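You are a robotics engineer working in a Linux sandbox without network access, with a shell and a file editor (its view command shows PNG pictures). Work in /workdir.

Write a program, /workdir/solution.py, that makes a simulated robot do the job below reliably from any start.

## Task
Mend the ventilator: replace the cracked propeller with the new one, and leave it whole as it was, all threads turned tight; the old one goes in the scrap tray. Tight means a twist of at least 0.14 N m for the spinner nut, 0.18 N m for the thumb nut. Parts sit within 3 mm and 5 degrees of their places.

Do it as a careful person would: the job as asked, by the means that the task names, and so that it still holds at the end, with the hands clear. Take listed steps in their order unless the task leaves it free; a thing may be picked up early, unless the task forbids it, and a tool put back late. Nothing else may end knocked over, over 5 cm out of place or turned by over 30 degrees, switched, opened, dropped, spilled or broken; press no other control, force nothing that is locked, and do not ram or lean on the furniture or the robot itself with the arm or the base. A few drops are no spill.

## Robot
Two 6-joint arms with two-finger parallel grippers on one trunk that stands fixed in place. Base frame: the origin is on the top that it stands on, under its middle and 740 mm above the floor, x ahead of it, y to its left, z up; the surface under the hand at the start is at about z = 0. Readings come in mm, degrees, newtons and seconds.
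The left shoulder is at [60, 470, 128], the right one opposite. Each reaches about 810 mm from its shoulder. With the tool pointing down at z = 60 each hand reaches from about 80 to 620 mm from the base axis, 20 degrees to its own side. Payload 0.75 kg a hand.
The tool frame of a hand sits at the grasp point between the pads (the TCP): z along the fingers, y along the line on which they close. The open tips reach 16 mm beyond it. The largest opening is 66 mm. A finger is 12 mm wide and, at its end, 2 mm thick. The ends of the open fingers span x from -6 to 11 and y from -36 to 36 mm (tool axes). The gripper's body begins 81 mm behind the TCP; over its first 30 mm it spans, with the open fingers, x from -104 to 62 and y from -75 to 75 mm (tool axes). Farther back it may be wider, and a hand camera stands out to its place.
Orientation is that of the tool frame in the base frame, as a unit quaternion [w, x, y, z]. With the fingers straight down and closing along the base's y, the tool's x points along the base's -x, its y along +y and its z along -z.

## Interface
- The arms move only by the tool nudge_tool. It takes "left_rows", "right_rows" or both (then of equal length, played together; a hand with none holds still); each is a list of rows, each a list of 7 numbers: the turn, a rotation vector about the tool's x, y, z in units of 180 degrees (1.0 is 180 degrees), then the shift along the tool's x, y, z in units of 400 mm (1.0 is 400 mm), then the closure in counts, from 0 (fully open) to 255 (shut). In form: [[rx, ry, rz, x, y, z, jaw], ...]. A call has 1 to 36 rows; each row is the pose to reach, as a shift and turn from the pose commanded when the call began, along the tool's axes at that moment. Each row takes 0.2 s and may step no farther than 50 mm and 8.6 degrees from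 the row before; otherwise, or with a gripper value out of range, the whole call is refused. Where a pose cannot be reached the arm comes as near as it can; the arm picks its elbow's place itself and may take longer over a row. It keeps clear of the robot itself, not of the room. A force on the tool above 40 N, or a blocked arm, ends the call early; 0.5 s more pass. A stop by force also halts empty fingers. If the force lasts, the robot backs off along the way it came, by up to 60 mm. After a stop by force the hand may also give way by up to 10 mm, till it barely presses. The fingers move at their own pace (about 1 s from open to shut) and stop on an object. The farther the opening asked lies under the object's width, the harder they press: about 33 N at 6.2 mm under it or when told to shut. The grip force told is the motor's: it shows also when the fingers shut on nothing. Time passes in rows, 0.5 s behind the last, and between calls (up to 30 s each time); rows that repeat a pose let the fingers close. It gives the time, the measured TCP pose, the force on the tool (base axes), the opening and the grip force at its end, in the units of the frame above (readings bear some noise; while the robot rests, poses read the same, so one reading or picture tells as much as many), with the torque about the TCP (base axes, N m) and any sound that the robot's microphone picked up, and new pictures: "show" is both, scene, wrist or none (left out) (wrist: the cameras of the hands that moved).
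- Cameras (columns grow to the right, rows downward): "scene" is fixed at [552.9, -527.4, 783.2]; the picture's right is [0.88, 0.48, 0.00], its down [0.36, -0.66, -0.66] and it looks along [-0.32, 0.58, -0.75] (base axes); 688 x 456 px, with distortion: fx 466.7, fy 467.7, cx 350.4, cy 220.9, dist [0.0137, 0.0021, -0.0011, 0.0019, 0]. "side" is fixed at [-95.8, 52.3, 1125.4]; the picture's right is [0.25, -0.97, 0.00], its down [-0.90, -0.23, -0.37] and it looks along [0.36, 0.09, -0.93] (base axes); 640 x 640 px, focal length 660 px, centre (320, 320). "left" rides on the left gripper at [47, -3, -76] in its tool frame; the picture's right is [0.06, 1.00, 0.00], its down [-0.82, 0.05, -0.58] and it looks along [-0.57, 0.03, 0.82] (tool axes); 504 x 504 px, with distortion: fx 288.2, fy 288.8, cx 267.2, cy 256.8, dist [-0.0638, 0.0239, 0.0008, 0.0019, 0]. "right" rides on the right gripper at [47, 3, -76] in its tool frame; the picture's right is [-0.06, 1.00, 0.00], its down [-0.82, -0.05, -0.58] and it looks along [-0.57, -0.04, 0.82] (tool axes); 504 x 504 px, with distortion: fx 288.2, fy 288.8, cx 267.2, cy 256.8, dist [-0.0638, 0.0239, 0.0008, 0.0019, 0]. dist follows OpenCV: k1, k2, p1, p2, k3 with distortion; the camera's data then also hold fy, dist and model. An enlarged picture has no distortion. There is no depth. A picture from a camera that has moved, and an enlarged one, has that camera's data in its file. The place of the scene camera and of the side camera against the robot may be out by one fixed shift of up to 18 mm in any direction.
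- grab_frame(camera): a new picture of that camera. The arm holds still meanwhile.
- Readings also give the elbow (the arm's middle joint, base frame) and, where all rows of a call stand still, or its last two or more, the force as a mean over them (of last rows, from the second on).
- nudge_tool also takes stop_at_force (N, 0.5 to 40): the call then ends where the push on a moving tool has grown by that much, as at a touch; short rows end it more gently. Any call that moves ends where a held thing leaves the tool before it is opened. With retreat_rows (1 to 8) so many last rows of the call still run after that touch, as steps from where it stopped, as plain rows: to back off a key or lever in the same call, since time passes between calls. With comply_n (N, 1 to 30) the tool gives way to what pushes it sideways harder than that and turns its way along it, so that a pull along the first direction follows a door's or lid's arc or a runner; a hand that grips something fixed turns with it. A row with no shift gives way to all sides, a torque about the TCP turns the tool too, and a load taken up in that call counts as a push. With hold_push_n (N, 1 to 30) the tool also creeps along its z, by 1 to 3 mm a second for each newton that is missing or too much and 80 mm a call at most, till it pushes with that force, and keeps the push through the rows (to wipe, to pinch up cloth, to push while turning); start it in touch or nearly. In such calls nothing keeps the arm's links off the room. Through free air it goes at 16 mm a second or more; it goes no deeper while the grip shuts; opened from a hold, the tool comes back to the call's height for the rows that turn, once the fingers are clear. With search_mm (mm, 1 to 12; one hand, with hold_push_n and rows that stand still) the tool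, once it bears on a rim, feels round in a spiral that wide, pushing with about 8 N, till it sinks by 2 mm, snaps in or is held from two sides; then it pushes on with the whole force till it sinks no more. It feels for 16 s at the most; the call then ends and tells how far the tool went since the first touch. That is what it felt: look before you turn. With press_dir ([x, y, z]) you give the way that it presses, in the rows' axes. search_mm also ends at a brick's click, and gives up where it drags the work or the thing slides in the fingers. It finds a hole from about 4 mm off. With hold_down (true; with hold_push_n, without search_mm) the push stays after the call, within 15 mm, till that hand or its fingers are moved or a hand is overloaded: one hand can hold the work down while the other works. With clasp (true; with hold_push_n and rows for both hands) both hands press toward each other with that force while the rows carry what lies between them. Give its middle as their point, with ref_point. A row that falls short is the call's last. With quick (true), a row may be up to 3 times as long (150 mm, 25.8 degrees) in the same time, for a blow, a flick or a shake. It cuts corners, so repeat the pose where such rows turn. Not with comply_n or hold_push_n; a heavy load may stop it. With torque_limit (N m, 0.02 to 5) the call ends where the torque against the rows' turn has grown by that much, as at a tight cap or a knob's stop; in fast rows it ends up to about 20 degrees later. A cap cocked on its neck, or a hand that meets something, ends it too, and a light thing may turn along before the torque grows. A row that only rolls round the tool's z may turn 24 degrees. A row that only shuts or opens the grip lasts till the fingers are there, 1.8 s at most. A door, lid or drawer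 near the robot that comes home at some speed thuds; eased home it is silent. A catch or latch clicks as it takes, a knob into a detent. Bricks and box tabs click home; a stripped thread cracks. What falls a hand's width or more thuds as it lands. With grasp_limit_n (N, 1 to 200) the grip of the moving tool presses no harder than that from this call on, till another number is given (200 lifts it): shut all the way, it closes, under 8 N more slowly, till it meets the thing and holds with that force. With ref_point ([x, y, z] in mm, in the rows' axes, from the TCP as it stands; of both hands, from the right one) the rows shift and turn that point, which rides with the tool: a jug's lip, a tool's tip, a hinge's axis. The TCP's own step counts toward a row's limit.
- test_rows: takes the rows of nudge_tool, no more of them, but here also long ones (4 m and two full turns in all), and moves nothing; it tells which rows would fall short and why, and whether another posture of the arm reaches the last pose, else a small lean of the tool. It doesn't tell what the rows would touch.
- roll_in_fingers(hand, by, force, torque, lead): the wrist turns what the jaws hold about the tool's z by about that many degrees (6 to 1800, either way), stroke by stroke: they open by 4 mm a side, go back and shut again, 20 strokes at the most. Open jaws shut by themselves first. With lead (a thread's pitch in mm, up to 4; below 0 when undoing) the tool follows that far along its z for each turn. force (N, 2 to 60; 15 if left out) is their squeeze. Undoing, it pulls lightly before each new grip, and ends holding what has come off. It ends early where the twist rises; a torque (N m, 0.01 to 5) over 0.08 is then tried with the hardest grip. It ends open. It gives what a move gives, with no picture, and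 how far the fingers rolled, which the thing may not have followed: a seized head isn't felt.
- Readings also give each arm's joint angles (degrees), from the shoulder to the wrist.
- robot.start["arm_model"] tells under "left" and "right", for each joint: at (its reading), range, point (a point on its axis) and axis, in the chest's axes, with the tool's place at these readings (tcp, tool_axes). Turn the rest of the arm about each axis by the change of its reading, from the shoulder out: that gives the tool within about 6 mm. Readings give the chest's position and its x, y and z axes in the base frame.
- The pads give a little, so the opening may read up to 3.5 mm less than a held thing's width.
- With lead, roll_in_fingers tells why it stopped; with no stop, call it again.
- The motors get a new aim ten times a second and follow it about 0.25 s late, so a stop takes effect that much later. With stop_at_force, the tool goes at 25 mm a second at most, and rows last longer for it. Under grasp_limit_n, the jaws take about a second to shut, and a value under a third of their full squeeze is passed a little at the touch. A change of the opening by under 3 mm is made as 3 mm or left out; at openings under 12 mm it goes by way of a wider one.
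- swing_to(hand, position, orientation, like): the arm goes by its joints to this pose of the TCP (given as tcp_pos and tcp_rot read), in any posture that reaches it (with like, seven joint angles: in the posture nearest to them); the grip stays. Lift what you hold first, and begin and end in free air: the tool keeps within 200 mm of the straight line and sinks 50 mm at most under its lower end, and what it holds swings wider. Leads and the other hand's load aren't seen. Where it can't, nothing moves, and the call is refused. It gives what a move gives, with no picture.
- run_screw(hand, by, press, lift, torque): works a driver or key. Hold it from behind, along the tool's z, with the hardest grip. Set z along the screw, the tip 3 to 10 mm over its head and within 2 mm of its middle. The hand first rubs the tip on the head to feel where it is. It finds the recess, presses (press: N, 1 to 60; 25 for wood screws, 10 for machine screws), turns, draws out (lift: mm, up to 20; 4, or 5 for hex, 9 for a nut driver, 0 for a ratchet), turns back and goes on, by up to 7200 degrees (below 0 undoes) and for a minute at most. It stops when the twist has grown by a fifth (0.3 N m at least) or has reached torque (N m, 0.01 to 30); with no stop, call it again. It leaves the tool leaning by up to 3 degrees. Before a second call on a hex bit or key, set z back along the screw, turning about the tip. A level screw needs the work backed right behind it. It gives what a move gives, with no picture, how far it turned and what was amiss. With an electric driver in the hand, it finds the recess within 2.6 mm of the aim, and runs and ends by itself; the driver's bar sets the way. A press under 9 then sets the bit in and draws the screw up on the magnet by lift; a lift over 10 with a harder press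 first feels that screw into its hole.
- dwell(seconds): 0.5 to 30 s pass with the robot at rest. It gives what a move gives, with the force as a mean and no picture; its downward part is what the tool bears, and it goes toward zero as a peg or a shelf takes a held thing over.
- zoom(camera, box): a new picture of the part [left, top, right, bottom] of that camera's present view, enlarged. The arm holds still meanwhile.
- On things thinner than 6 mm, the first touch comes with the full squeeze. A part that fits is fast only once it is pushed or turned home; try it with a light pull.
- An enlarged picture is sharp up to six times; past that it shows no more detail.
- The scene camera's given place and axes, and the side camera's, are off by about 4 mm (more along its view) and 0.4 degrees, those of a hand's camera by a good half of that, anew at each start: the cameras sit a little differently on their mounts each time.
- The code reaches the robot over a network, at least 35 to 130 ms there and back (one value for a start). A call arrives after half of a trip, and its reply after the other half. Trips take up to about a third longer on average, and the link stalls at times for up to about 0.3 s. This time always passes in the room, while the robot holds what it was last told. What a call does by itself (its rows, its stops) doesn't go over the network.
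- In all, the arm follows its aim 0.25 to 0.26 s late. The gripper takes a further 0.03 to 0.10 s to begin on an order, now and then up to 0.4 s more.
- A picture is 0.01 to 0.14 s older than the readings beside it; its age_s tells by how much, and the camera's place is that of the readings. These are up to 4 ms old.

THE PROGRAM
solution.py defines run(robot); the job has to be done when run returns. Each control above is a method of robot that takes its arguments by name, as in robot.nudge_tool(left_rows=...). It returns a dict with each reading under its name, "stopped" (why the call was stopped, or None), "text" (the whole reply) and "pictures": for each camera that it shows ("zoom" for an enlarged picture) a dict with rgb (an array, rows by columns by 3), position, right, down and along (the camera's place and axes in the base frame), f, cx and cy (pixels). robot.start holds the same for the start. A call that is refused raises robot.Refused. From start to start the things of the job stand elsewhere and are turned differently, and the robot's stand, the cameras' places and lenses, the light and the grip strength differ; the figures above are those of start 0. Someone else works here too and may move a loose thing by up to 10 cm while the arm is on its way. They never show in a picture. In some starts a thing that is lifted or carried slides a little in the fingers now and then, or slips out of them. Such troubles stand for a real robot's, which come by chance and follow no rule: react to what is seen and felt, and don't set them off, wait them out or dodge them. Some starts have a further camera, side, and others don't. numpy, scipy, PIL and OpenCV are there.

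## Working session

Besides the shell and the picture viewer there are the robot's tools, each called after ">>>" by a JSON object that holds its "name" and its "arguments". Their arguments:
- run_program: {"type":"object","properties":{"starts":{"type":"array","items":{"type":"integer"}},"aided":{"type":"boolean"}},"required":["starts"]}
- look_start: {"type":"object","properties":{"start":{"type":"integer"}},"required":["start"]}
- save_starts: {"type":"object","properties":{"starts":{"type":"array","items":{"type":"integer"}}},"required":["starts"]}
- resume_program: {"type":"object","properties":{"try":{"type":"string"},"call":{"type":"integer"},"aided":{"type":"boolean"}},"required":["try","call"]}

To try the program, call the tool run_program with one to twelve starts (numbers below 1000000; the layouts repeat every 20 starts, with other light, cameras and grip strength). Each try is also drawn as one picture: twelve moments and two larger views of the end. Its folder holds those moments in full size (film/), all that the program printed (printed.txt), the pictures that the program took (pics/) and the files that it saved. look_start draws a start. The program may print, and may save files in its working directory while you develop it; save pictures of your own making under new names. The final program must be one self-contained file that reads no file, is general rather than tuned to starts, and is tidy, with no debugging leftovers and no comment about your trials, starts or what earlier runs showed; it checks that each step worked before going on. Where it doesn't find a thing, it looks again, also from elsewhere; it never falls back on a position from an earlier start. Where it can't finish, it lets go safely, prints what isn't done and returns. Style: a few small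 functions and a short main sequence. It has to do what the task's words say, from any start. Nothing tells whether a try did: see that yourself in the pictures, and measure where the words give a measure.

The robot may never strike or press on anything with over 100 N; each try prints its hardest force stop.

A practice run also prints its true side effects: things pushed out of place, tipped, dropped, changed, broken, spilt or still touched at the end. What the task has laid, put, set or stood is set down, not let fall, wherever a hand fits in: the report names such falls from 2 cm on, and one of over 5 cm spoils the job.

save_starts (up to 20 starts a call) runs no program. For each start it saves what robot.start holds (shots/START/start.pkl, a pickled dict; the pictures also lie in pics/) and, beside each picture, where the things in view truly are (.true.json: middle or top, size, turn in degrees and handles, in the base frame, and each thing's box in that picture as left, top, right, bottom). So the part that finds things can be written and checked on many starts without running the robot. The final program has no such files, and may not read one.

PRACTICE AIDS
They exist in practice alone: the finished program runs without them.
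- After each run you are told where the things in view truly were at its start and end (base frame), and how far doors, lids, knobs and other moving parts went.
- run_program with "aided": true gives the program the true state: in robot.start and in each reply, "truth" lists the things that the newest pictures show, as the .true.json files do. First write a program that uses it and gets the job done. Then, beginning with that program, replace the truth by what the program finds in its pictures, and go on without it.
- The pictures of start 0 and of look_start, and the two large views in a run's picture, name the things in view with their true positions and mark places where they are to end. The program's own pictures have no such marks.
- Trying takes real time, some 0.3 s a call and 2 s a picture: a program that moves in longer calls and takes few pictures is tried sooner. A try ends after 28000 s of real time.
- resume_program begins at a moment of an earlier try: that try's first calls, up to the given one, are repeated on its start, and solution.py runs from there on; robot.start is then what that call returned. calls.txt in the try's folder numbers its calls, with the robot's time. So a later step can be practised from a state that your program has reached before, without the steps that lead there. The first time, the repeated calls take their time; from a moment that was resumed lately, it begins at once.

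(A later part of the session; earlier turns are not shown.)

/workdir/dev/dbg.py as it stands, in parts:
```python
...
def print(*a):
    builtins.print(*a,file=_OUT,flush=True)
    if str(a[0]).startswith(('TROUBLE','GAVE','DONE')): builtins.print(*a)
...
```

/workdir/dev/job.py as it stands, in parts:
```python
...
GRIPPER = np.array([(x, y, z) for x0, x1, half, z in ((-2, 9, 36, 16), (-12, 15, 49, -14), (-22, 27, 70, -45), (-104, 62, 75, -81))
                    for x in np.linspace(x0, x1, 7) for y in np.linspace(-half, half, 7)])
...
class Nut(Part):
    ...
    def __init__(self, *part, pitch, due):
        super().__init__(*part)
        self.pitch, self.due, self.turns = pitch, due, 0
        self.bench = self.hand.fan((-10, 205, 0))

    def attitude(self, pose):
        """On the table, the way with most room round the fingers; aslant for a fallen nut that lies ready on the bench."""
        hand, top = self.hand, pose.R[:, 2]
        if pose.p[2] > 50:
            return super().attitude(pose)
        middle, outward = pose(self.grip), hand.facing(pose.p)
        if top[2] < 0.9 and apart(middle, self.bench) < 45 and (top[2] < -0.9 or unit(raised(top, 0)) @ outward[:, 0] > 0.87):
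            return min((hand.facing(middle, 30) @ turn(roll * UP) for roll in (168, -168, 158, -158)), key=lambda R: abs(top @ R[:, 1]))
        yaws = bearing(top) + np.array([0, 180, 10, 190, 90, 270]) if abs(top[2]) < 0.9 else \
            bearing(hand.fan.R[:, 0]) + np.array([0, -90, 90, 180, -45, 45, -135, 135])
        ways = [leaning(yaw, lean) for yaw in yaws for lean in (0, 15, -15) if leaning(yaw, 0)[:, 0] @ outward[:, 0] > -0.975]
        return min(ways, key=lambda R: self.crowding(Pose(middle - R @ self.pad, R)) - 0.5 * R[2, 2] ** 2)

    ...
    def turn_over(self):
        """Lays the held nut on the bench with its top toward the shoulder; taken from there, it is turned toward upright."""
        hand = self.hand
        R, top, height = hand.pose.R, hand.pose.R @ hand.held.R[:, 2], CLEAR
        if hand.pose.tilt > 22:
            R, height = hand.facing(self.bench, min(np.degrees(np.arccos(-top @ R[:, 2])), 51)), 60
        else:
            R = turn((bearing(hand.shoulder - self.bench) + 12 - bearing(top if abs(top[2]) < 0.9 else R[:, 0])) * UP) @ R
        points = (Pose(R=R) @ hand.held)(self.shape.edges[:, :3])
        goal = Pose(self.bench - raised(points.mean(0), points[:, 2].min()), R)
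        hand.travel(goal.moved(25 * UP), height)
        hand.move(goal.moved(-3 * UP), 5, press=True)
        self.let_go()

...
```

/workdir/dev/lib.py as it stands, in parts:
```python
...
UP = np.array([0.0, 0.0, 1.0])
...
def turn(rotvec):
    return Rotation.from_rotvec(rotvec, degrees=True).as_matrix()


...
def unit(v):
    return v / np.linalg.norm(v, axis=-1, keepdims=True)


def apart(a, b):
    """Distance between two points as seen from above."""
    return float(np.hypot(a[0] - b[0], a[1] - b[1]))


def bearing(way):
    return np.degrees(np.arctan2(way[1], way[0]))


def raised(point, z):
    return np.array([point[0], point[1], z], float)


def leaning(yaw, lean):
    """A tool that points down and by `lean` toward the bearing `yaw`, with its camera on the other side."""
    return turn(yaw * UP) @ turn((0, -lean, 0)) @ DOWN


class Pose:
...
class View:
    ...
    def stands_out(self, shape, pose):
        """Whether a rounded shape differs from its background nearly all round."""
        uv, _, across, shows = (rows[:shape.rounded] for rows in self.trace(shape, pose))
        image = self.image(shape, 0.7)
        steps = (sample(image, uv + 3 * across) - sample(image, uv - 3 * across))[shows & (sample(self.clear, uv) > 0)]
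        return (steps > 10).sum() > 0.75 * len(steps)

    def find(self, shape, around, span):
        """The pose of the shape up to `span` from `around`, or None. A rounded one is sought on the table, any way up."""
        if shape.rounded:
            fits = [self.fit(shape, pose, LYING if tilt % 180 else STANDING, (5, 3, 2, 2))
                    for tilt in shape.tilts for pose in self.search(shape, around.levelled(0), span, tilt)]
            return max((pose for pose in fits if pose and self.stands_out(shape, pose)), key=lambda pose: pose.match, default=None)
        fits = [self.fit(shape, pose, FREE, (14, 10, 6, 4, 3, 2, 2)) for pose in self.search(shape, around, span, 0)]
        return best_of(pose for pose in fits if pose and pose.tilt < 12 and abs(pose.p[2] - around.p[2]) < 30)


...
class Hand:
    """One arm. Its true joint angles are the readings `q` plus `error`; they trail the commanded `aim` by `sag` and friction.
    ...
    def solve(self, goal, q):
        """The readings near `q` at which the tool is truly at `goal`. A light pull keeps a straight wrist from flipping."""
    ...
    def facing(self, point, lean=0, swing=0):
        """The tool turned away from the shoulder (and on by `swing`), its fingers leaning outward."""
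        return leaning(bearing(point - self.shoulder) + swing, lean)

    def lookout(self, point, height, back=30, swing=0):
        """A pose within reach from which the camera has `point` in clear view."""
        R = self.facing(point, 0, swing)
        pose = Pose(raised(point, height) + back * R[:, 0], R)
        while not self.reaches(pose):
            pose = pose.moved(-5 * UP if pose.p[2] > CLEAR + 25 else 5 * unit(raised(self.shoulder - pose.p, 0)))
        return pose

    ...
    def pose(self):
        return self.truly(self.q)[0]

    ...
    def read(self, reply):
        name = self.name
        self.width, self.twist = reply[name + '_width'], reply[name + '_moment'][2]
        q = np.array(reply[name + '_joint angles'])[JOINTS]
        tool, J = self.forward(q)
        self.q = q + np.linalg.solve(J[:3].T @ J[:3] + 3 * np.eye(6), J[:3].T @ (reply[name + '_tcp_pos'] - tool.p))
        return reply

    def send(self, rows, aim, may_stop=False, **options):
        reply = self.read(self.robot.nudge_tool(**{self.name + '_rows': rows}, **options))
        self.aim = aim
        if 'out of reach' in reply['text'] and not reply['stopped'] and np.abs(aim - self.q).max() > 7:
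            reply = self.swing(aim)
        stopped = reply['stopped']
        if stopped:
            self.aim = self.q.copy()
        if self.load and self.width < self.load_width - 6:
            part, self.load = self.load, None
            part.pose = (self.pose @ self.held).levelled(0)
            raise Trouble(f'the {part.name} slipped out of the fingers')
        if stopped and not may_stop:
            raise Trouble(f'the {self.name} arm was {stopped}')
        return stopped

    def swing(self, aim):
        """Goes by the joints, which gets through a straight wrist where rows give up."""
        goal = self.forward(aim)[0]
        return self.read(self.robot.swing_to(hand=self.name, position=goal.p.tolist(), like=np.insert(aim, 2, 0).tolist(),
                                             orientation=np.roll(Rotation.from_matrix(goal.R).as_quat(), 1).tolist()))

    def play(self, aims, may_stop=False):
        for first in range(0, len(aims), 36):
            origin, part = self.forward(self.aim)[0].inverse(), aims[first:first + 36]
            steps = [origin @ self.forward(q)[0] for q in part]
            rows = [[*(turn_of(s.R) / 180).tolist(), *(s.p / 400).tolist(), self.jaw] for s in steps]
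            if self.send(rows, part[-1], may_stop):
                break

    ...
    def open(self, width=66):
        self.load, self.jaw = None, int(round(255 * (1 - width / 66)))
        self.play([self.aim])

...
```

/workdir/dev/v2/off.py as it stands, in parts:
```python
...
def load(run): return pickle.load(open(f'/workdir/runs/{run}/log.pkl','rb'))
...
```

```bash
cd /workdir; cat dev/main.py; cat dev/dbg.py; cat dev/e17.py; cat dev/e22.py; cat dev/drop.sh; cat dev/g.sh
```

```text
def attempt(robot, action, recover=None, tries=7):
    """Tries an action till it works, recovering in between, and tells whether it did."""
    for k in range(tries):
        try:
            if k and recover:
                recover()
            action()
            return True
        except (Trouble, robot.Refused) as trouble:
            print('Trouble:', trouble)
    return False


def run(robot):
    job = Job(robot)
    if not attempt(robot, job.survey, tries=2):
        print('Not done: the whole job, for want of a clear sight of the ventilator.')
        return
    steps = job.steps()
    while steps and attempt(robot, steps[0][2], steps[0][1].recover):
        steps.pop(0)
    for hand in (job.left, job.right):
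        attempt(robot, lambda: job.leave(hand), tries=3)
    print('Not done: ' + '; '.join(step[0] for step in steps) if steps else 'The ventilator is mended.')
import pickle, base64, zlib
np.set_printoptions(precision=2, suppress=True, linewidth=220)
import builtins
_OUT=open('dbg.txt','w')
def print(*a):
    builtins.print(*a,file=_OUT,flush=True)
    if str(a[0]).startswith(('TROUBLE','GAVE','DONE')): builtins.print(*a)
LOG=[]; TAG=['']; CALLS=[0]; LAST=[None]
class Counted:
    def __init__(s,robot): s._r=robot
    def __getattr__(s,n):
        a=getattr(s._r,n)
        if n in ('start','Refused'): return a
        def f(**k):
            CALLS[0]+=1
            LAST[0]=a(**k); return LAST[0]
        return f
SEEN=set()
def freeze(o):
    if isinstance(o,Counted): return ('@robot',)
    if isinstance(o,Shape): return ('@shape',_names()[id(o)])
    if type(o).__name__ in ('Pose','Hand','Job','Part','Nut','Panel','Propeller'):
        if id(o) in SEEN: return ('@obj',type(o).__name__,id(o),None)
        SEEN.add(id(o)); return ('@obj',type(o).__name__,id(o),{k:freeze(v) for k,v in o.__dict__.items()})
    if isinstance(o,dict): return {k:freeze(v) for k,v in o.items() if k not in ('pictures','truth','arm_model')}
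    if isinstance(o,list): return [freeze(v) for v in o]
    if isinstance(o,np.ndarray): return ('@arr',o.tolist())
    if isinstance(o,np.generic): return o.item()
    return o
def thaw(o,robot,seen):
    if isinstance(o,tuple) and o and o[0]=='@robot': return robot
    if isinstance(o,tuple) and o and o[0]=='@shape': return globals()[o[1]]
    if isinstance(o,tuple) and o and o[0]=='@arr': return np.array(o[1])
    if isinstance(o,tuple) and o and o[0]=='@obj':
        if o[2] not in seen:
            x=seen[o[2]]=object.__new__(globals()[o[1]]); x.__dict__.update(thaw(o[3],robot,seen))
        return seen[o[2]]
    if isinstance(o,dict): return {k:thaw(v,robot,seen) for k,v in o.items()}
    if isinstance(o,list): return [thaw(v,robot,seen) for v in o]
    return o
def checkpoint(tag,state):
    SEEN.clear()
    open(f'ck_{tag}.txt','w').write(base64.b64encode(zlib.compress(pickle.dumps((CALLS[0],tag,freeze(state))))).decode())
    print('CHECKPOINT',tag,'call',CALLS[0])
def restore(robot):
    n,tag,s=pickle.loads(zlib.decompress(base64.b64decode(STATE))); CALLS[0]=n
    return tag,thaw(s,robot,{})
def record(hand,picture,view):
    LOG.append(dict(tag=TAG[0],pic=picture,hand=hand.name,q=hand.q,error=hand.error.copy(),w=hand.width,cam=(view.pose.p,view.pose.R),mount=(hand.mount.p,hand.mount.R),p=hand.pose.p,R=hand.pose.R))
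def save(): pickle.dump(LOG,open('log.pkl','wb'))
def truth(r):
    t=r['truth']; t=t['things'] if isinstance(t,dict) else t
    return {x['name']:x for x in t if 'centre' in x}
def tshow(robot,*names,cam='scene'):
    r=robot.grab_frame(camera=cam)
    if 'truth' not in r: return {}
    T=truth(r)
    for n in names:
        if n in T: print('   truth',n,T[n]['centre'],'yaw',T[n]['yaw'],'tilt',T[n]['tilt'],T[n]['foot_top_z'])
    return T
def show(h,tag=''):
    r=h.reply; P=h.pose
    print(f'{tag:10s} t={r["clock"]} p',P.p,'rot',turn_of(P.R@DOWN.T),'F',h.force,'M',np.array(r[h.name+'_moment']),'w',h.width,'g',r[h.name+'_grip_force'],'q6 %.1f'%h.q[5],'a-q',h.aim-h.q,r['stopped'] or '')
def extra(r):
    for l in r['text'].split('\n'):
        if not l.startswith(('left_','right_','chest','clock','left joints','right joints')): print('   >',l)
def snap(h,tag):
    TAG[0]=tag; v=h.look(); TAG[0]=''; return v
def other(robot,cam,tag,box=None):
    r=robot.zoom(camera=cam,box=box) if box else robot.grab_frame(camera=cam)
    LOG.append(dict(tag=tag,pic=r['pictures']['zoom' if box else cam])); return r

# ---- hooks
import time
def _hook(cls,name,before=None,after=None):
    f=getattr(cls,name)
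    def g(self,*a,**k):
        if before: before(self,*a,**k)
        r=f(self,*a,**k)
        if after: after(self,r,*a,**k)
        return r
    setattr(cls,name,g)
TRUTH={}
def _look(h,view,*a):
    pic=LAST[0]['pictures'][h.name]; record(h,pic,view); LOG[-1]['tag']=TAG[0]; view.idx=len(LOG)-1
    if 'truth' in LAST[0]:
        T=truth(LAST[0]); TRUTH.clear(); TRUTH.update(T); LOG[-1]['truth']=T
    if h.load: LOG[-1]['held']=(h.load.name,h.held.p,h.held.R)
_hook(Hand,'look',after=_look)
def _names():
    return {id(v):k for k,v in globals().items() if isinstance(v,Shape)}
TN={'THUMB_NUT':'thumb nut','SPINNER':'spinner nut','PANEL':'louvre panel','NEW_PROPELLER':'propeller','OLD_PROPELLER':'cracked propeller','TRAY':'scrap tray'}
DEPTH=[0]
def _rep(kind):
    def after(v,r,shape,start,*a,**k):
        if kind=='find': DEPTH[0]-=1
        if DEPTH[0] or shape is FINGERS: return
        n=_names()[id(shape)]; t=TRUTH.get(TN.get(n))
        ts='' if not t else f" truth {t['centre'][:2]} foot {t['foot_top_z'][0]} tilt {t['tilt']} yaw {t['yaw']}"
        if LOG: LOG[-1].setdefault('fits',[]).append((n,(start.p,start.R),r and (r.p,r.R)))
        print(f'   {kind} #{getattr(v,"idx","?")} {n}',(f'{r.p} rot {turn_of(r.R)} moved {r.p-start.p} hits {r.hits} {r.share:.2f}' if r else 'NONE')+ts)
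    return after
_hook(View,'fit',after=_rep('fit')); _hook(View,'find',before=lambda *a,**k:DEPTH.__setitem__(0,DEPTH[0]+1),after=_rep('find'))
def _mv(h,r,goal,*a,**k):
    P=h.pose; print(f"  {h.name[0]} move t={h.reply['clock']} c{CALLS[0]} to {goal.p} miss {P.p-goal.p} rot {turn_of(P.R@goal.R.T)} F {h.force} w {h.width}",'PRESS' if k.get('press') else '')
_hook(Hand,'move',after=_mv)
_hook(Hand,'trim',after=lambda h,r,point,tip=(0,0,0),*a,**k:print(f"  {h.name[0]} trim c{CALLS[0]} miss {h.pose(tip)-point}"))
_hook(Hand,'roll',after=lambda h,r,d,**k:print(f"  {h.name[0]} roll {d:.0f} t={h.reply['clock']} q6 {h.q[5]:.1f} a-q {h.aim[5]-h.q[5]:.2f} Mz {h.twist} p {h.pose.p} F {h.force} w {h.width}",r or '') if h.load else None)
_hook(Hand,'close',after=lambda h,r,part:print(f"  {h.name[0]} close {part.name} w {h.width} g {h.reply[h.name+'_grip_force']} held {h.held.p}"))
_hook(Hand,'explain',after=lambda h,r,*a,**k:print(f"  {h.name[0]} error {h.error} rise {h.rise:.2f} fan {h.fan.p} {turn_of(h.fan.R)[2]:.2f}"))
def _snd(h,r,*a,**k):
    for l in r['text'].split('\n'):
        if 'sound' in l or 'heard' in l or l.startswith('stopped'): print('   >>',l)

_hook(Nut,'tighten',after=lambda n,r,idle:print('  TIGHTEN',n.name,r,'idle',idle,'turns',round(n.turns,2)))
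def _rd(h,r,*a): h.reply=r; h.force=np.array(r[h.name+'_force'])
_hook(Hand,'read',after=_rd)
_hook(Part,'inspect',after=lambda p,r:print('  INSPECT',p.name,None if r is None else f'{r.p-p.seat.p} tilt {r.tilt:.1f} hits {r.hits} {r.share:.2f}'))
def _h0(p): p._h=p.hand.held; DEPTH[0]=1
def _h1(p,r):
    DEPTH[0]=0; h=p.hand; a,b=h.pose@p._h,h.pose@h.held; t=TRUTH.get(TN[_names()[id(p.shape)]]); del p._h
    print(f'  HOLD #{len(LOG)-1}',p.name,'NONE' if (a.p==b.p).all() else f'moved {b.p-a.p} tilt {b.tilt:.1f} at {b.p}','' if not t else f"truth {t['centre'][:2]} foot {t['foot_top_z'][0]} tilt {t['tilt']}")
_hook(Part,'check_hold',before=_h0,after=_h1)
for _c in (Part,Nut): _hook(_c,'slide_on',after=lambda p,r,aim:print('  SLIDE_ON',p.name,r,p.hand.foot-p.seat.p))
_hook(Hand,'read',after=_snd)
_hook(Hand,'swing',after=lambda h,r,aim:print('   >> SWING t',r['clock'],'q',h.q,'aim-q',aim-h.q,r['stopped']))
_attempt=attempt
def run(robot):
    robot=Counted(robot)
    try:
        first,job=restore(robot) if STATE else ('0',Job(robot))
        if not STATE and not attempt(robot,job.survey,tries=2): print('GAVE UP survey'); return
        again=first.endswith('t'); first=int(first.split('_')[0])
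        for i,(name,part,step) in list(enumerate(job.steps()))[first:]:
            TAG[0]=name; print('STEP',i,name)
            if not again: checkpoint(str(i),job)
            for k in range(7):
                try:
                    if k or again: again=False; part.recover()
                    step(); break
                except (Trouble,robot.Refused) as e:
                    print('TROUBLE',e); checkpoint(f'{i}_{k}t',job)
                    r=other(robot,'scene','trouble')
                    if 'truth' in r: print('  TRUTH',{k:(t['centre'],t['tilt']) for k,t in truth(r).items()})
            else: print('GAVE UP'); return
        job.rest(job.left)
        print('DONE',job.left.reply['clock'])
    finally: save()
import os
def run(robot):
    robot=Counted(robot); rng=np.random.default_rng(SEED)
    try:
        first,job=restore(robot)
        job.thumb.lookalikes=job.spinner.lookalikes=[job.panel]
        nut=job.thumb if first[0]=='7' else job.spinner; h=job.left
        def state(tag):
            r=other(robot,'scene',tag); T=truth(r); t=T.get(nut.name); V=T['propeller']['centre']
            print('STATE',tag,None if not t else (np.array(t['centre'])-[V[0],V[1],0],t['tilt'],t['yaw']),'t',h.reply['clock'])
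        def tries(step):
            for k in range(7):
                try:
                    if k: nut.recover()
                    step(); return True
                except (Trouble,robot.Refused) as e:
                    print('TROUBLE',e); checkpoint(f'{first[0]}_{CALLS[0]}t',job); state('trouble')
            print('GAVE UP'); return False
        for k in range(DROPS):
            if not tries(nut.fetch): return
            print('FETCHED',k,h.reply['clock'],h.held.p,h.held.R[2])
            spot=h.fan((rng.uniform(-130,10),rng.uniform(150,260),0))
            h.travel(Pose(spot+rng.uniform(55,80)*UP,h.facing(spot,-rng.uniform(10,35))@turn(rng.uniform(-150,150)*UP)),100)
            h.open(); robot.dwell(seconds=3); nut.pose=Pose(spot); state(f'dropped {k}')
            checkpoint(f'{first[0]}_d{k}',job)
        if tries(nut.install): job.rest(h); print('DONE',h.reply['clock'])
    finally: save()
_hook(Nut,'turn_over',before=lambda n:print('  TURN_OVER tilt',round(n.hand.pose.tilt),'top',n.hand.pose.R@n.hand.held.R[:,2]))
_hook(Part,'take',before=lambda n:print('  TAKE',n.name,n.hand.fan.inverse()(n.pose(n.grip)),'top',n.pose.R[:,2],'tool z',n.grasp().R[:,2],'y',n.grasp().R[:,1]))
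#!/bin/bash
# drop.sh checkpoint seed drops
cd /workdir; dev/mk.sh e22.py $1; echo "SEED=$2; DROPS=$3" >> solution.py
python3 -c "
import pickle,zlib,base64
print(pickle.loads(zlib.decompress(base64.b64decode(open('$1').read())))[:2])"
#!/bin/bash
# g.sh run [pattern]
grep -E "${2:-STEP|TROUBLE|INSPECT|HOLD|SLIDE_ON|TIGHTEN|>>|DONE|GAVE}" /workdir/runs/$1/dbg.txt | cut -c1-${3:-170}
```

```bash
cd /workdir; cat dev/off.py; cat /tmp/t1.py | head -40; ls shots | head -50 | tr '\n' ' '; python3 - <<'E'
import pickle
s=pickle.load(open('shots/4/start.pkl','rb'))
print(s['arm_model']['left']['range'])
E
```

```text
# offline helpers
import sys,pickle,os
exec(open('/workdir/dev/lib.py').read())
if os.path.exists('/workdir/dev/job.py'): exec(open('/workdir/dev/job.py').read())
sys.path.insert(0,'/workdir/dev')
from sheet import sheet
np.set_printoptions(precision=2, suppress=True, linewidth=220)
def load(run): return pickle.load(open(f'/workdir/runs/{run}/log.pkl','rb'))
def getview(l):
    v=View(l['pic'])
    if 'cam' in l: v.pose=Pose(*l['cam'])
    v.tag=l['tag']
    if 'p' in l: v.tool=Pose(l['p'],l['R'])
    return v
def views(run,*tags):
    L=load(run); return [getview(L[t] if isinstance(t,int) else [l for l in L if l['tag']==t][0]) for t in tags]
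def draw(v,items,k=2,crop=None,solids=()):
    im=cv2.resize(v.rgb[:,:,::-1].copy(),None,fx=k,fy=k,interpolation=cv2.INTER_CUBIC)
    for it in items:
        e,pose=it[:2]; col=it[2] if len(it)>2 else (255,0,255)
        e=np.atleast_2d(np.array(e,float))
        uv=v.project(pose(e[:,:3]))
        for p in (uv+0.5)*k-0.5:
            if np.abs(p).max()<1e4: cv2.circle(im,tuple((p*16).astype(int)),20,col,-1,cv2.LINE_AA,4)
    if crop is not None:
        c=((v.project(np.array(crop[0],float))+0.5)*k).astype(int); r=int(crop[1]*k)
        im=cv2.copyMakeBorder(im,r,r,r,r,cv2.BORDER_CONSTANT); c=np.clip(c,0,np.array(v.size)*k); im=im[c[1]:c[1]+2*r,c[0]:c[0]+2*r].copy()
    cv2.putText(im,v.tag,(5,15),0,0.5,(255,255,0),1)
    return im

def bundle(vs,model,par,poses,prior,slack,reaches=(6,4,3,2,2,2)):
    par=np.array(par,float); p0=par.copy(); X=np.zeros((len(vs),6)); prior=np.array(prior,float); slack=np.array(slack,float)
    for reach in reaches:
        sh=model(par)
        M=[v.match(sh,P.moved(x[:3],x[3:]),reach,v.image(sh,0.7)) for v,x,P in zip(vs,X,poses)]
        def res(z):
            e=model(z[:len(par)]).edges; out=[]
            for v,x,P,(s,f,uv,ac) in zip(vs,z[len(par):].reshape(-1,6),poses,M):
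                out.append(((v.project(P.moved(x[:3],x[3:])(e[f,:3]))-uv[f])*ac[f]).sum(1))
            return out
        def cost(z):
            k=max(reach/5,0.7); r=np.concatenate(res(z))/k
            return np.r_[k*np.sign(r)*np.sqrt(np.log1p(r*r)),(z[len(par):].reshape(-1,6)/slack).ravel(),(z[:len(par)]-p0)/prior]
        z=least_squares(cost,np.r_[par,X.ravel()],method='lm').x; par,X=z[:len(par)],z[len(par):].reshape(-1,6)
    for v,x,r,m in zip(vs,X,res(z),M): print(v.tag,x,'hits',(abs(r)<1).sum(),'of',m[0].sum(),'med',np.median(abs(r)).round(2))
    print('par',par)
    return par,[P.moved(x[:3],x[3:]) for x,P in zip(X,poses)]
exec(open('/workdir/dev/off.py').read())
import time
def vw(l):
    v=getview(l)
    for side in (-1,1): v.blank(v.project(v.tool((FINGER_OUTLINE+(0,l["w"]/2,0))*(1,side,1))))
    return v
def report(run,sh,name,idx,span=30,pics=None):
    L=load(run)
    for i in idx:
        l=L[i]; v=vw(l); t=l['truth'][name]; a=Pose((t['centre'][0]-5,t['centre'][1]-5,0)); out=[]; t0=time.time(); best=None
        for tilt in sh.tilts:
            f=[v.fit(sh,p,LYING if tilt%180 else STANDING,(5,3,2,2)) for p in v.search(sh,a,span,tilt)]
            b=max(filter(None,f),key=lambda p:p.match,default=None)
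            out.append(f'{tilt}: '+(f'{b.match:.2f} h{b.hits} s{b.share:.2f} y{np.degrees(np.arctan2(b.R[1,2],b.R[0,2])):.0f}' if b else '-'))
            if b and (not best or b.match>best.match): best=b; bt=tilt
        print(run,i,l['tag'][:14],'T',t['tilt'],'=>',best and bt,'' if best and abs(bt-t['tilt'])<8 else 'WRONG','|',' | '.join(out),f'{time.time()-t0:.1f}s')
        if pics is not None and best: pics.append(draw(v,[(sh.edges[v.trace(sh,best)[3]],best)],4,(best((0,0,11)),55)))
if __name__=='__main__':
    P=[]
    report('035_start113',THUMB_NUT,'thumb nut',[5,6,7,8,9,10,11,14,15,16,17,18,19],pics=P)
    report('036_start113',SPINNER,'spinner nut',[5,6,7,8,9,10,11,14,15,16,17,18,19,23,26,27,28,29,30,31],pics=P)
    sheet(P[::2],6,260)
0 1 10 11 12 13 14 15 16 17 18 19 2 20 21 22 23 24 25 26 27 28 29 3 30 31 32 33 34 35 36 37 38 39 4 44 45 46 49 5 6 64 69 7 8 84 89 9 [[-175.0, 175.0], [-104.0, 70.0], [0.0, 0.0], [2.0, 178.0], [-175.0, 175.0], [-105.0, 126.0], [-175.0, 175.0]]
```

View /workdir/start0/pics/000_scene.png

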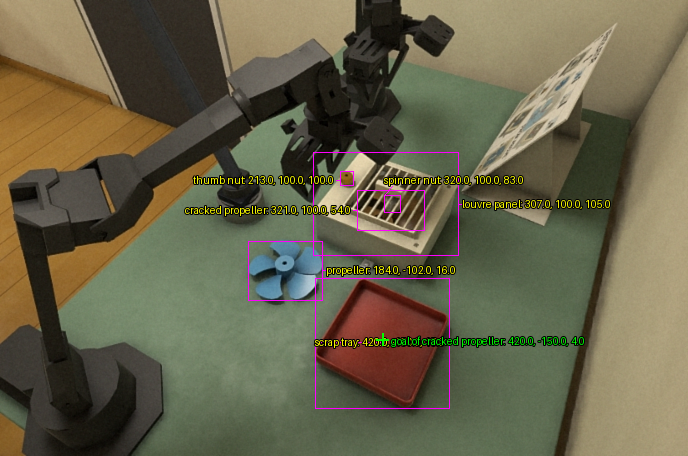

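```bash
cd /workdir; cat > /tmp/t20.py <<'E'
exec(open('/workdir/dev/off.py').read())
class R: pass
r=R(); r.start=pickle.load(open('/workdir/shots/4/start.pkl','rb'))
h=Hand(r,'left')
print(h.shoulder)
for v in [(220,50),(270,100),(270,0),(420,100),(420,50),(320,0)]:
    b=np.array([v[0]-10,v[1]+205,15.])
    print(v)
    for way in (-20,0,20):
        out=[]
        for R_ in (leaning(way,30)@turn(180*UP),leaning(way,46),leaning(way,15)):
            goal=Pose(b,R_)
            q0=h.solve(h.lookout(b,160),h.q)
            try:
                q=h.solve(goal,np.r_[q0[:5],0]); 
                P=goal(GRIPPER)
                out.append(f'{q.round()} ped {np.linalg.norm((P-h.shoulder)[:,:2],axis=1).min():.0f}')
            except Trouble as e: out.append('X')
        print('   ',way,' | '.join(out))
E
python3 /tmp/t20.py
```

```text
[ 60.1 469.9 128. ]
(220, 50)
    -20 [ 72.  -8. 152. -53.  28. -82.] ped 113 | [ 85.  -2. 158. -86.  41. 143.] ped 136 | [ 62.  -7. 145. -18.  32.  57.] ped 153
    0 [ 76.  -3. 146. -48.  40. -65.] ped 141 | [ 88.   4. 149. -67.  51. 143.] ped 148 | [ 65.  -4. 142. -22.  38.  82.] ped 156
    20 [ 77.   2. 140. -40.  50. -53.] ped 178 | [ 87.  10. 139. -52.  61. 145.] ped 178 | [ 66.  -2. 139. -21.  44. 102.] ped 179
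(270, 100)
    -20 [  49.  -12.  156.  -48.   17. -107.] ped 114 | [  62.   -7.  163. -106.   31.  142.] ped 143 | [ 44.  -9. 147. -12.  28.  34.] ped 164
    0 [ 58.  -7. 152. -53.  31. -77.] ped 114 | [ 71.  -1. 156. -81.  43. 143.] ped 133 | [ 48.  -7. 145. -20.  33.  63.] ped 149
    20 [ 62.  -2. 146. -46.  42. -62.] ped 148 | [ 73.   5. 147. -63.  53. 144.] ped 151 | [ 50.  -4. 142. -22.  39.  87.] ped 157
(270, 0)
    -20 [ 65.   2. 139. -50.  26. -92.] ped 182 | [ 73.   5. 146. -90.  35. 135.] ped 206 | [ 58.   4. 132. -16.  34.  51.] ped 224
    0 [ 69.   6. 134. -47.  39. -74.] ped 202 | [ 78.  11. 137. -70.  48. 135.] ped 214 | [ 61.   6. 129. -20.  40.  75.] ped 224
    20 [ 70.  11. 127. -40.  50. -61.] ped 242 | [ 78.  17. 127. -55.  60. 137.] ped 242 | [ 62.   9. 125. -20.  46.  96.] ped 243
(420, 100)
    -20 [  26.    7.  133.  -13.   11. -162.] ped 255 | [ 28.   8. 144.  15. -18.  -9.] ped 284 | [ 26.  11. 122.  -3.  32.   8.] ped 305
    0 [  33.    9.  130.  -42.   22. -110.] ped 237 | [ 39.  10. 137. -95.  27. 126.] ped 264 | [ 29.  12. 121. -12.  35.  38.] ped 284
    20 [ 38.  12. 125. -45.  35. -87.] ped 245 | [ 45.  15. 130. -75.  42. 127.] ped 263 | [ 31.  13. 118. -17.  41.  64.] ped 277
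(420, 50)
    -20 [  35.   11.  127.  -24.   15. -144.] ped 272 | [ 37.  11. 138.  35. -19. -22.] ped 301 | [ 33.  15. 116.  -6.  35.  17.] ped 322
    0 [  40.   13.  123.  -42.   27. -104.] ped 260 | [ 46.  14. 130. -86.  31. 122.] ped 285 | [ 36.  16. 114. -14.  39.  45.] ped 303
    20 [ 44.  17. 117. -43.  41. -84.] ped 276 | [ 51.  20. 122. -68.  46. 124.] ped 291 | [ 38.  18. 111. -18.  45.  69.] ped 302
(320, 0)
    -20 [  55.    6.  134.  -45.   22. -105.] ped 214 | [ 62.   8. 141. -95.  30. 130.] ped 241 | [ 51.   8. 125. -13.  34.  41.] ped 260
    0 [ 60.   9. 129. -47.  36. -83.] ped 224 | [ 68.  13. 134. -75.  43. 130.] ped 241 | [ 53.  10. 123. -18.  39.  66.] ped 254
    20 [ 62.  14. 122. -41.  48. -69.] ped 260 | [ 70.  19. 124. -59.  57. 132.] ped 263 | [ 54.  13. 119. -20.  46.  88.] ped 267
```

```bash
cd /workdir; mkdir -p dev/v3; cp dev/lib.py dev/job.py dev/main.py dev/v3/
python3 - <<'E'
import re
L=open('dev/lib.py').read(); J=open('dev/job.py').read(); D=open('dev/dbg.py').read()
def rep(s,a,b):
    assert s.count(a)==1,a
    return s.replace(a,b)
L=rep(L,"""            return max((pose for pose in fits if pose and self.stands_out(shape, pose)), key=lambda pose: pose.match, default=None)
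""","""            return max((pose for pose in fits if pose and self.stands_out(shape, pose)), default=None,
                       key=lambda pose: pose.match + pose.hits / 300 + 0.05 * (pose.R[2, 2] > 0.99))
""")
L=rep(L,"""        self.aim = aim
        if 'out of reach' in reply['text'] and not reply['stopped'] and np.abs(aim - self.q).max() > 7:
            reply = self.swing(aim)
        stopped = reply['stopped']
        if stopped:
            self.aim = self.q.copy()
""","""        stopped = reply['stopped']
        if not stopped and 'out of reach' in reply['text'] and np.abs(aim - self.q).max() > 7:
            stopped = 'at the end of its reach'
        self.aim = self.q.copy() if stopped else aim
""")
a=L.index("    def swing(self, aim):"); b=L.index("    def play(self")
L=L[:a]+L[b:]
J=rep(J,"""        self.bench = self.hand.fan((-10, 205, 0))
""","""        self.bench, self.way = self.hand.fan((-10, 205, 0)), bearing(self.hand.fan.R[:, 0]) + 12
""")
J=rep(J,"""        if top[2] < 0.9 and apart(middle, self.bench) < 45 and (top[2] < -0.9 or unit(raised(top, 0)) @ outward[:, 0] > 0.87):
            return min((hand.facing(middle, 30) @ turn(roll * UP) for roll in (168, -168, 158, -158)), key=lambda R: abs(top @ R[:, 1]))
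""","""        way = bearing(-top) if top[2] > -0.9 else self.way
        if top[2] < 0.9 and apart(middle, self.bench) < 45 and abs(way - self.way) < 22:
            return leaning(way, 30) @ turn(180 * UP)
""")
J=rep(J,'''"""Lays the held nut on the bench with its top toward the shoulder; taken from there, it is turned toward upright."""''',
'''"""Lays the held nut on the bench with its foot along `way`; taken aslant from there, it is turned toward upright."""''')
J=rep(J,"hand.facing(self.bench, min(np.degrees(np.arccos(-top @ R[:, 2])), 51)), 60","leaning(self.way, min(np.degrees(np.arccos(-top @ R[:, 2])), 46)), 60")
J=rep(J,"turn((bearing(hand.shoulder - self.bench) + 12 - bearing(top if abs(top[2]) < 0.9 else R[:, 0])) * UP) @ R","turn((self.way - bearing(-top if abs(top[2]) < 0.9 else -R[:, 0])) * UP) @ R")
D=re.sub(r"_hook\(Hand,'swing'.*\n","",D)
D=rep(D,"if 'sound' in l or 'heard' in l or l.startswith('stopped')","if 'sound' in l or 'heard' in l or l.startswith('stopped') or 'out of reach' in l")
open('dev/lib.py','w').write(L); open('dev/job.py','w').write(J); open('dev/dbg.py','w').write(D)
E
sed -i 's/        job.thumb.lookalikes=job.spinner.lookalikes=\[job.panel\]/        job.thumb.lookalikes=job.spinner.lookalikes=[job.panel]; job.thumb.way=job.spinner.way=bearing(job.left.fan.R[:,0])+12/' dev/e22.py
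dev/drop.sh runs/041_start4/ck_7.txt 11 6; for s in 6 8 1 113 119; do for c in 5 7; do python3 -c "
import pickle,zlib,base64
print($s,pickle.loads(zlib.decompress(base64.b64decode(open('runs/041_start$s/ck_$c.txt').read())))[:2])"; done; done
```

```text
(343, '7')
6 (246, '5')
6 (361, '7')
8 (239, '5')
8 (348, '7')
1 (238, '5')
1 (357, '7')
113 (253, '5')
113 (384, '7')
119 (239, '5')
119 (347, '7')
```

>>> {"name": "resume_program", "arguments": {"try": "041_start4", "call": 343, "aided": true}}

```text
start 4: the program ran to its end; ended at 1945 s after 769 calls; force stops 1, the hardest at 48 N; side effects: none; picture: runs/048_start4/film.png
truly, at the start (base frame, mm): propeller middle [121.0, -186.0, 16.0], turned -105.0 degrees; louvre panel middle [207.0, 50.0, 105.0], turned -90.0 degrees; spinner nut middle [220.0, 50.0, 83.0], turned -90.0 degrees; thumb nut middle [113.0, 50.0, 100.0], turned -90.0 degrees; cracked propeller middle [221.0, 50.0, 54.0], turned -90.0 degrees; scrap tray top [320.0, -200.0, 4.0], turned -90.0 degrees; scrap tray middle [320.0, -200.0, 15.0], turned -90.0 degrees; fan leaflet middle [456.0, 418.0, 133.0], turned -106.0 degrees
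truly, at the end (base frame, mm): propeller middle [221.0, 49.0, 54.0], turned -110.0 degrees; louvre panel middle [207.0, 49.0, 105.0], turned -90.0 degrees; spinner nut middle [220.0, 50.0, 83.0], turned -26.0 degrees; thumb nut middle [113.0, 50.0, 100.0], turned -84.0 degrees; cracked propeller middle [321.0, -200.0, 20.0], turned -117.0 degrees; scrap tray top [320.0, -200.0, 4.0], turned -90.0 degrees; scrap tray middle [320.0, -200.0, 15.0], turned -90.0 degrees; fan leaflet middle [456.0, 418.0, 133.0], turned -106.0 degrees
TROUBLE the thumb nut is nowhere to be seen
TROUBLE the fingers closed to 13.0 mm, not on the thumb nut
TROUBLE the left arm was stopped in row 7 (left hand): the force on the tool passed its limit at 48 N (the readings are from after the stop); the commanded pose is now the measured one
DONE 1945.3
```

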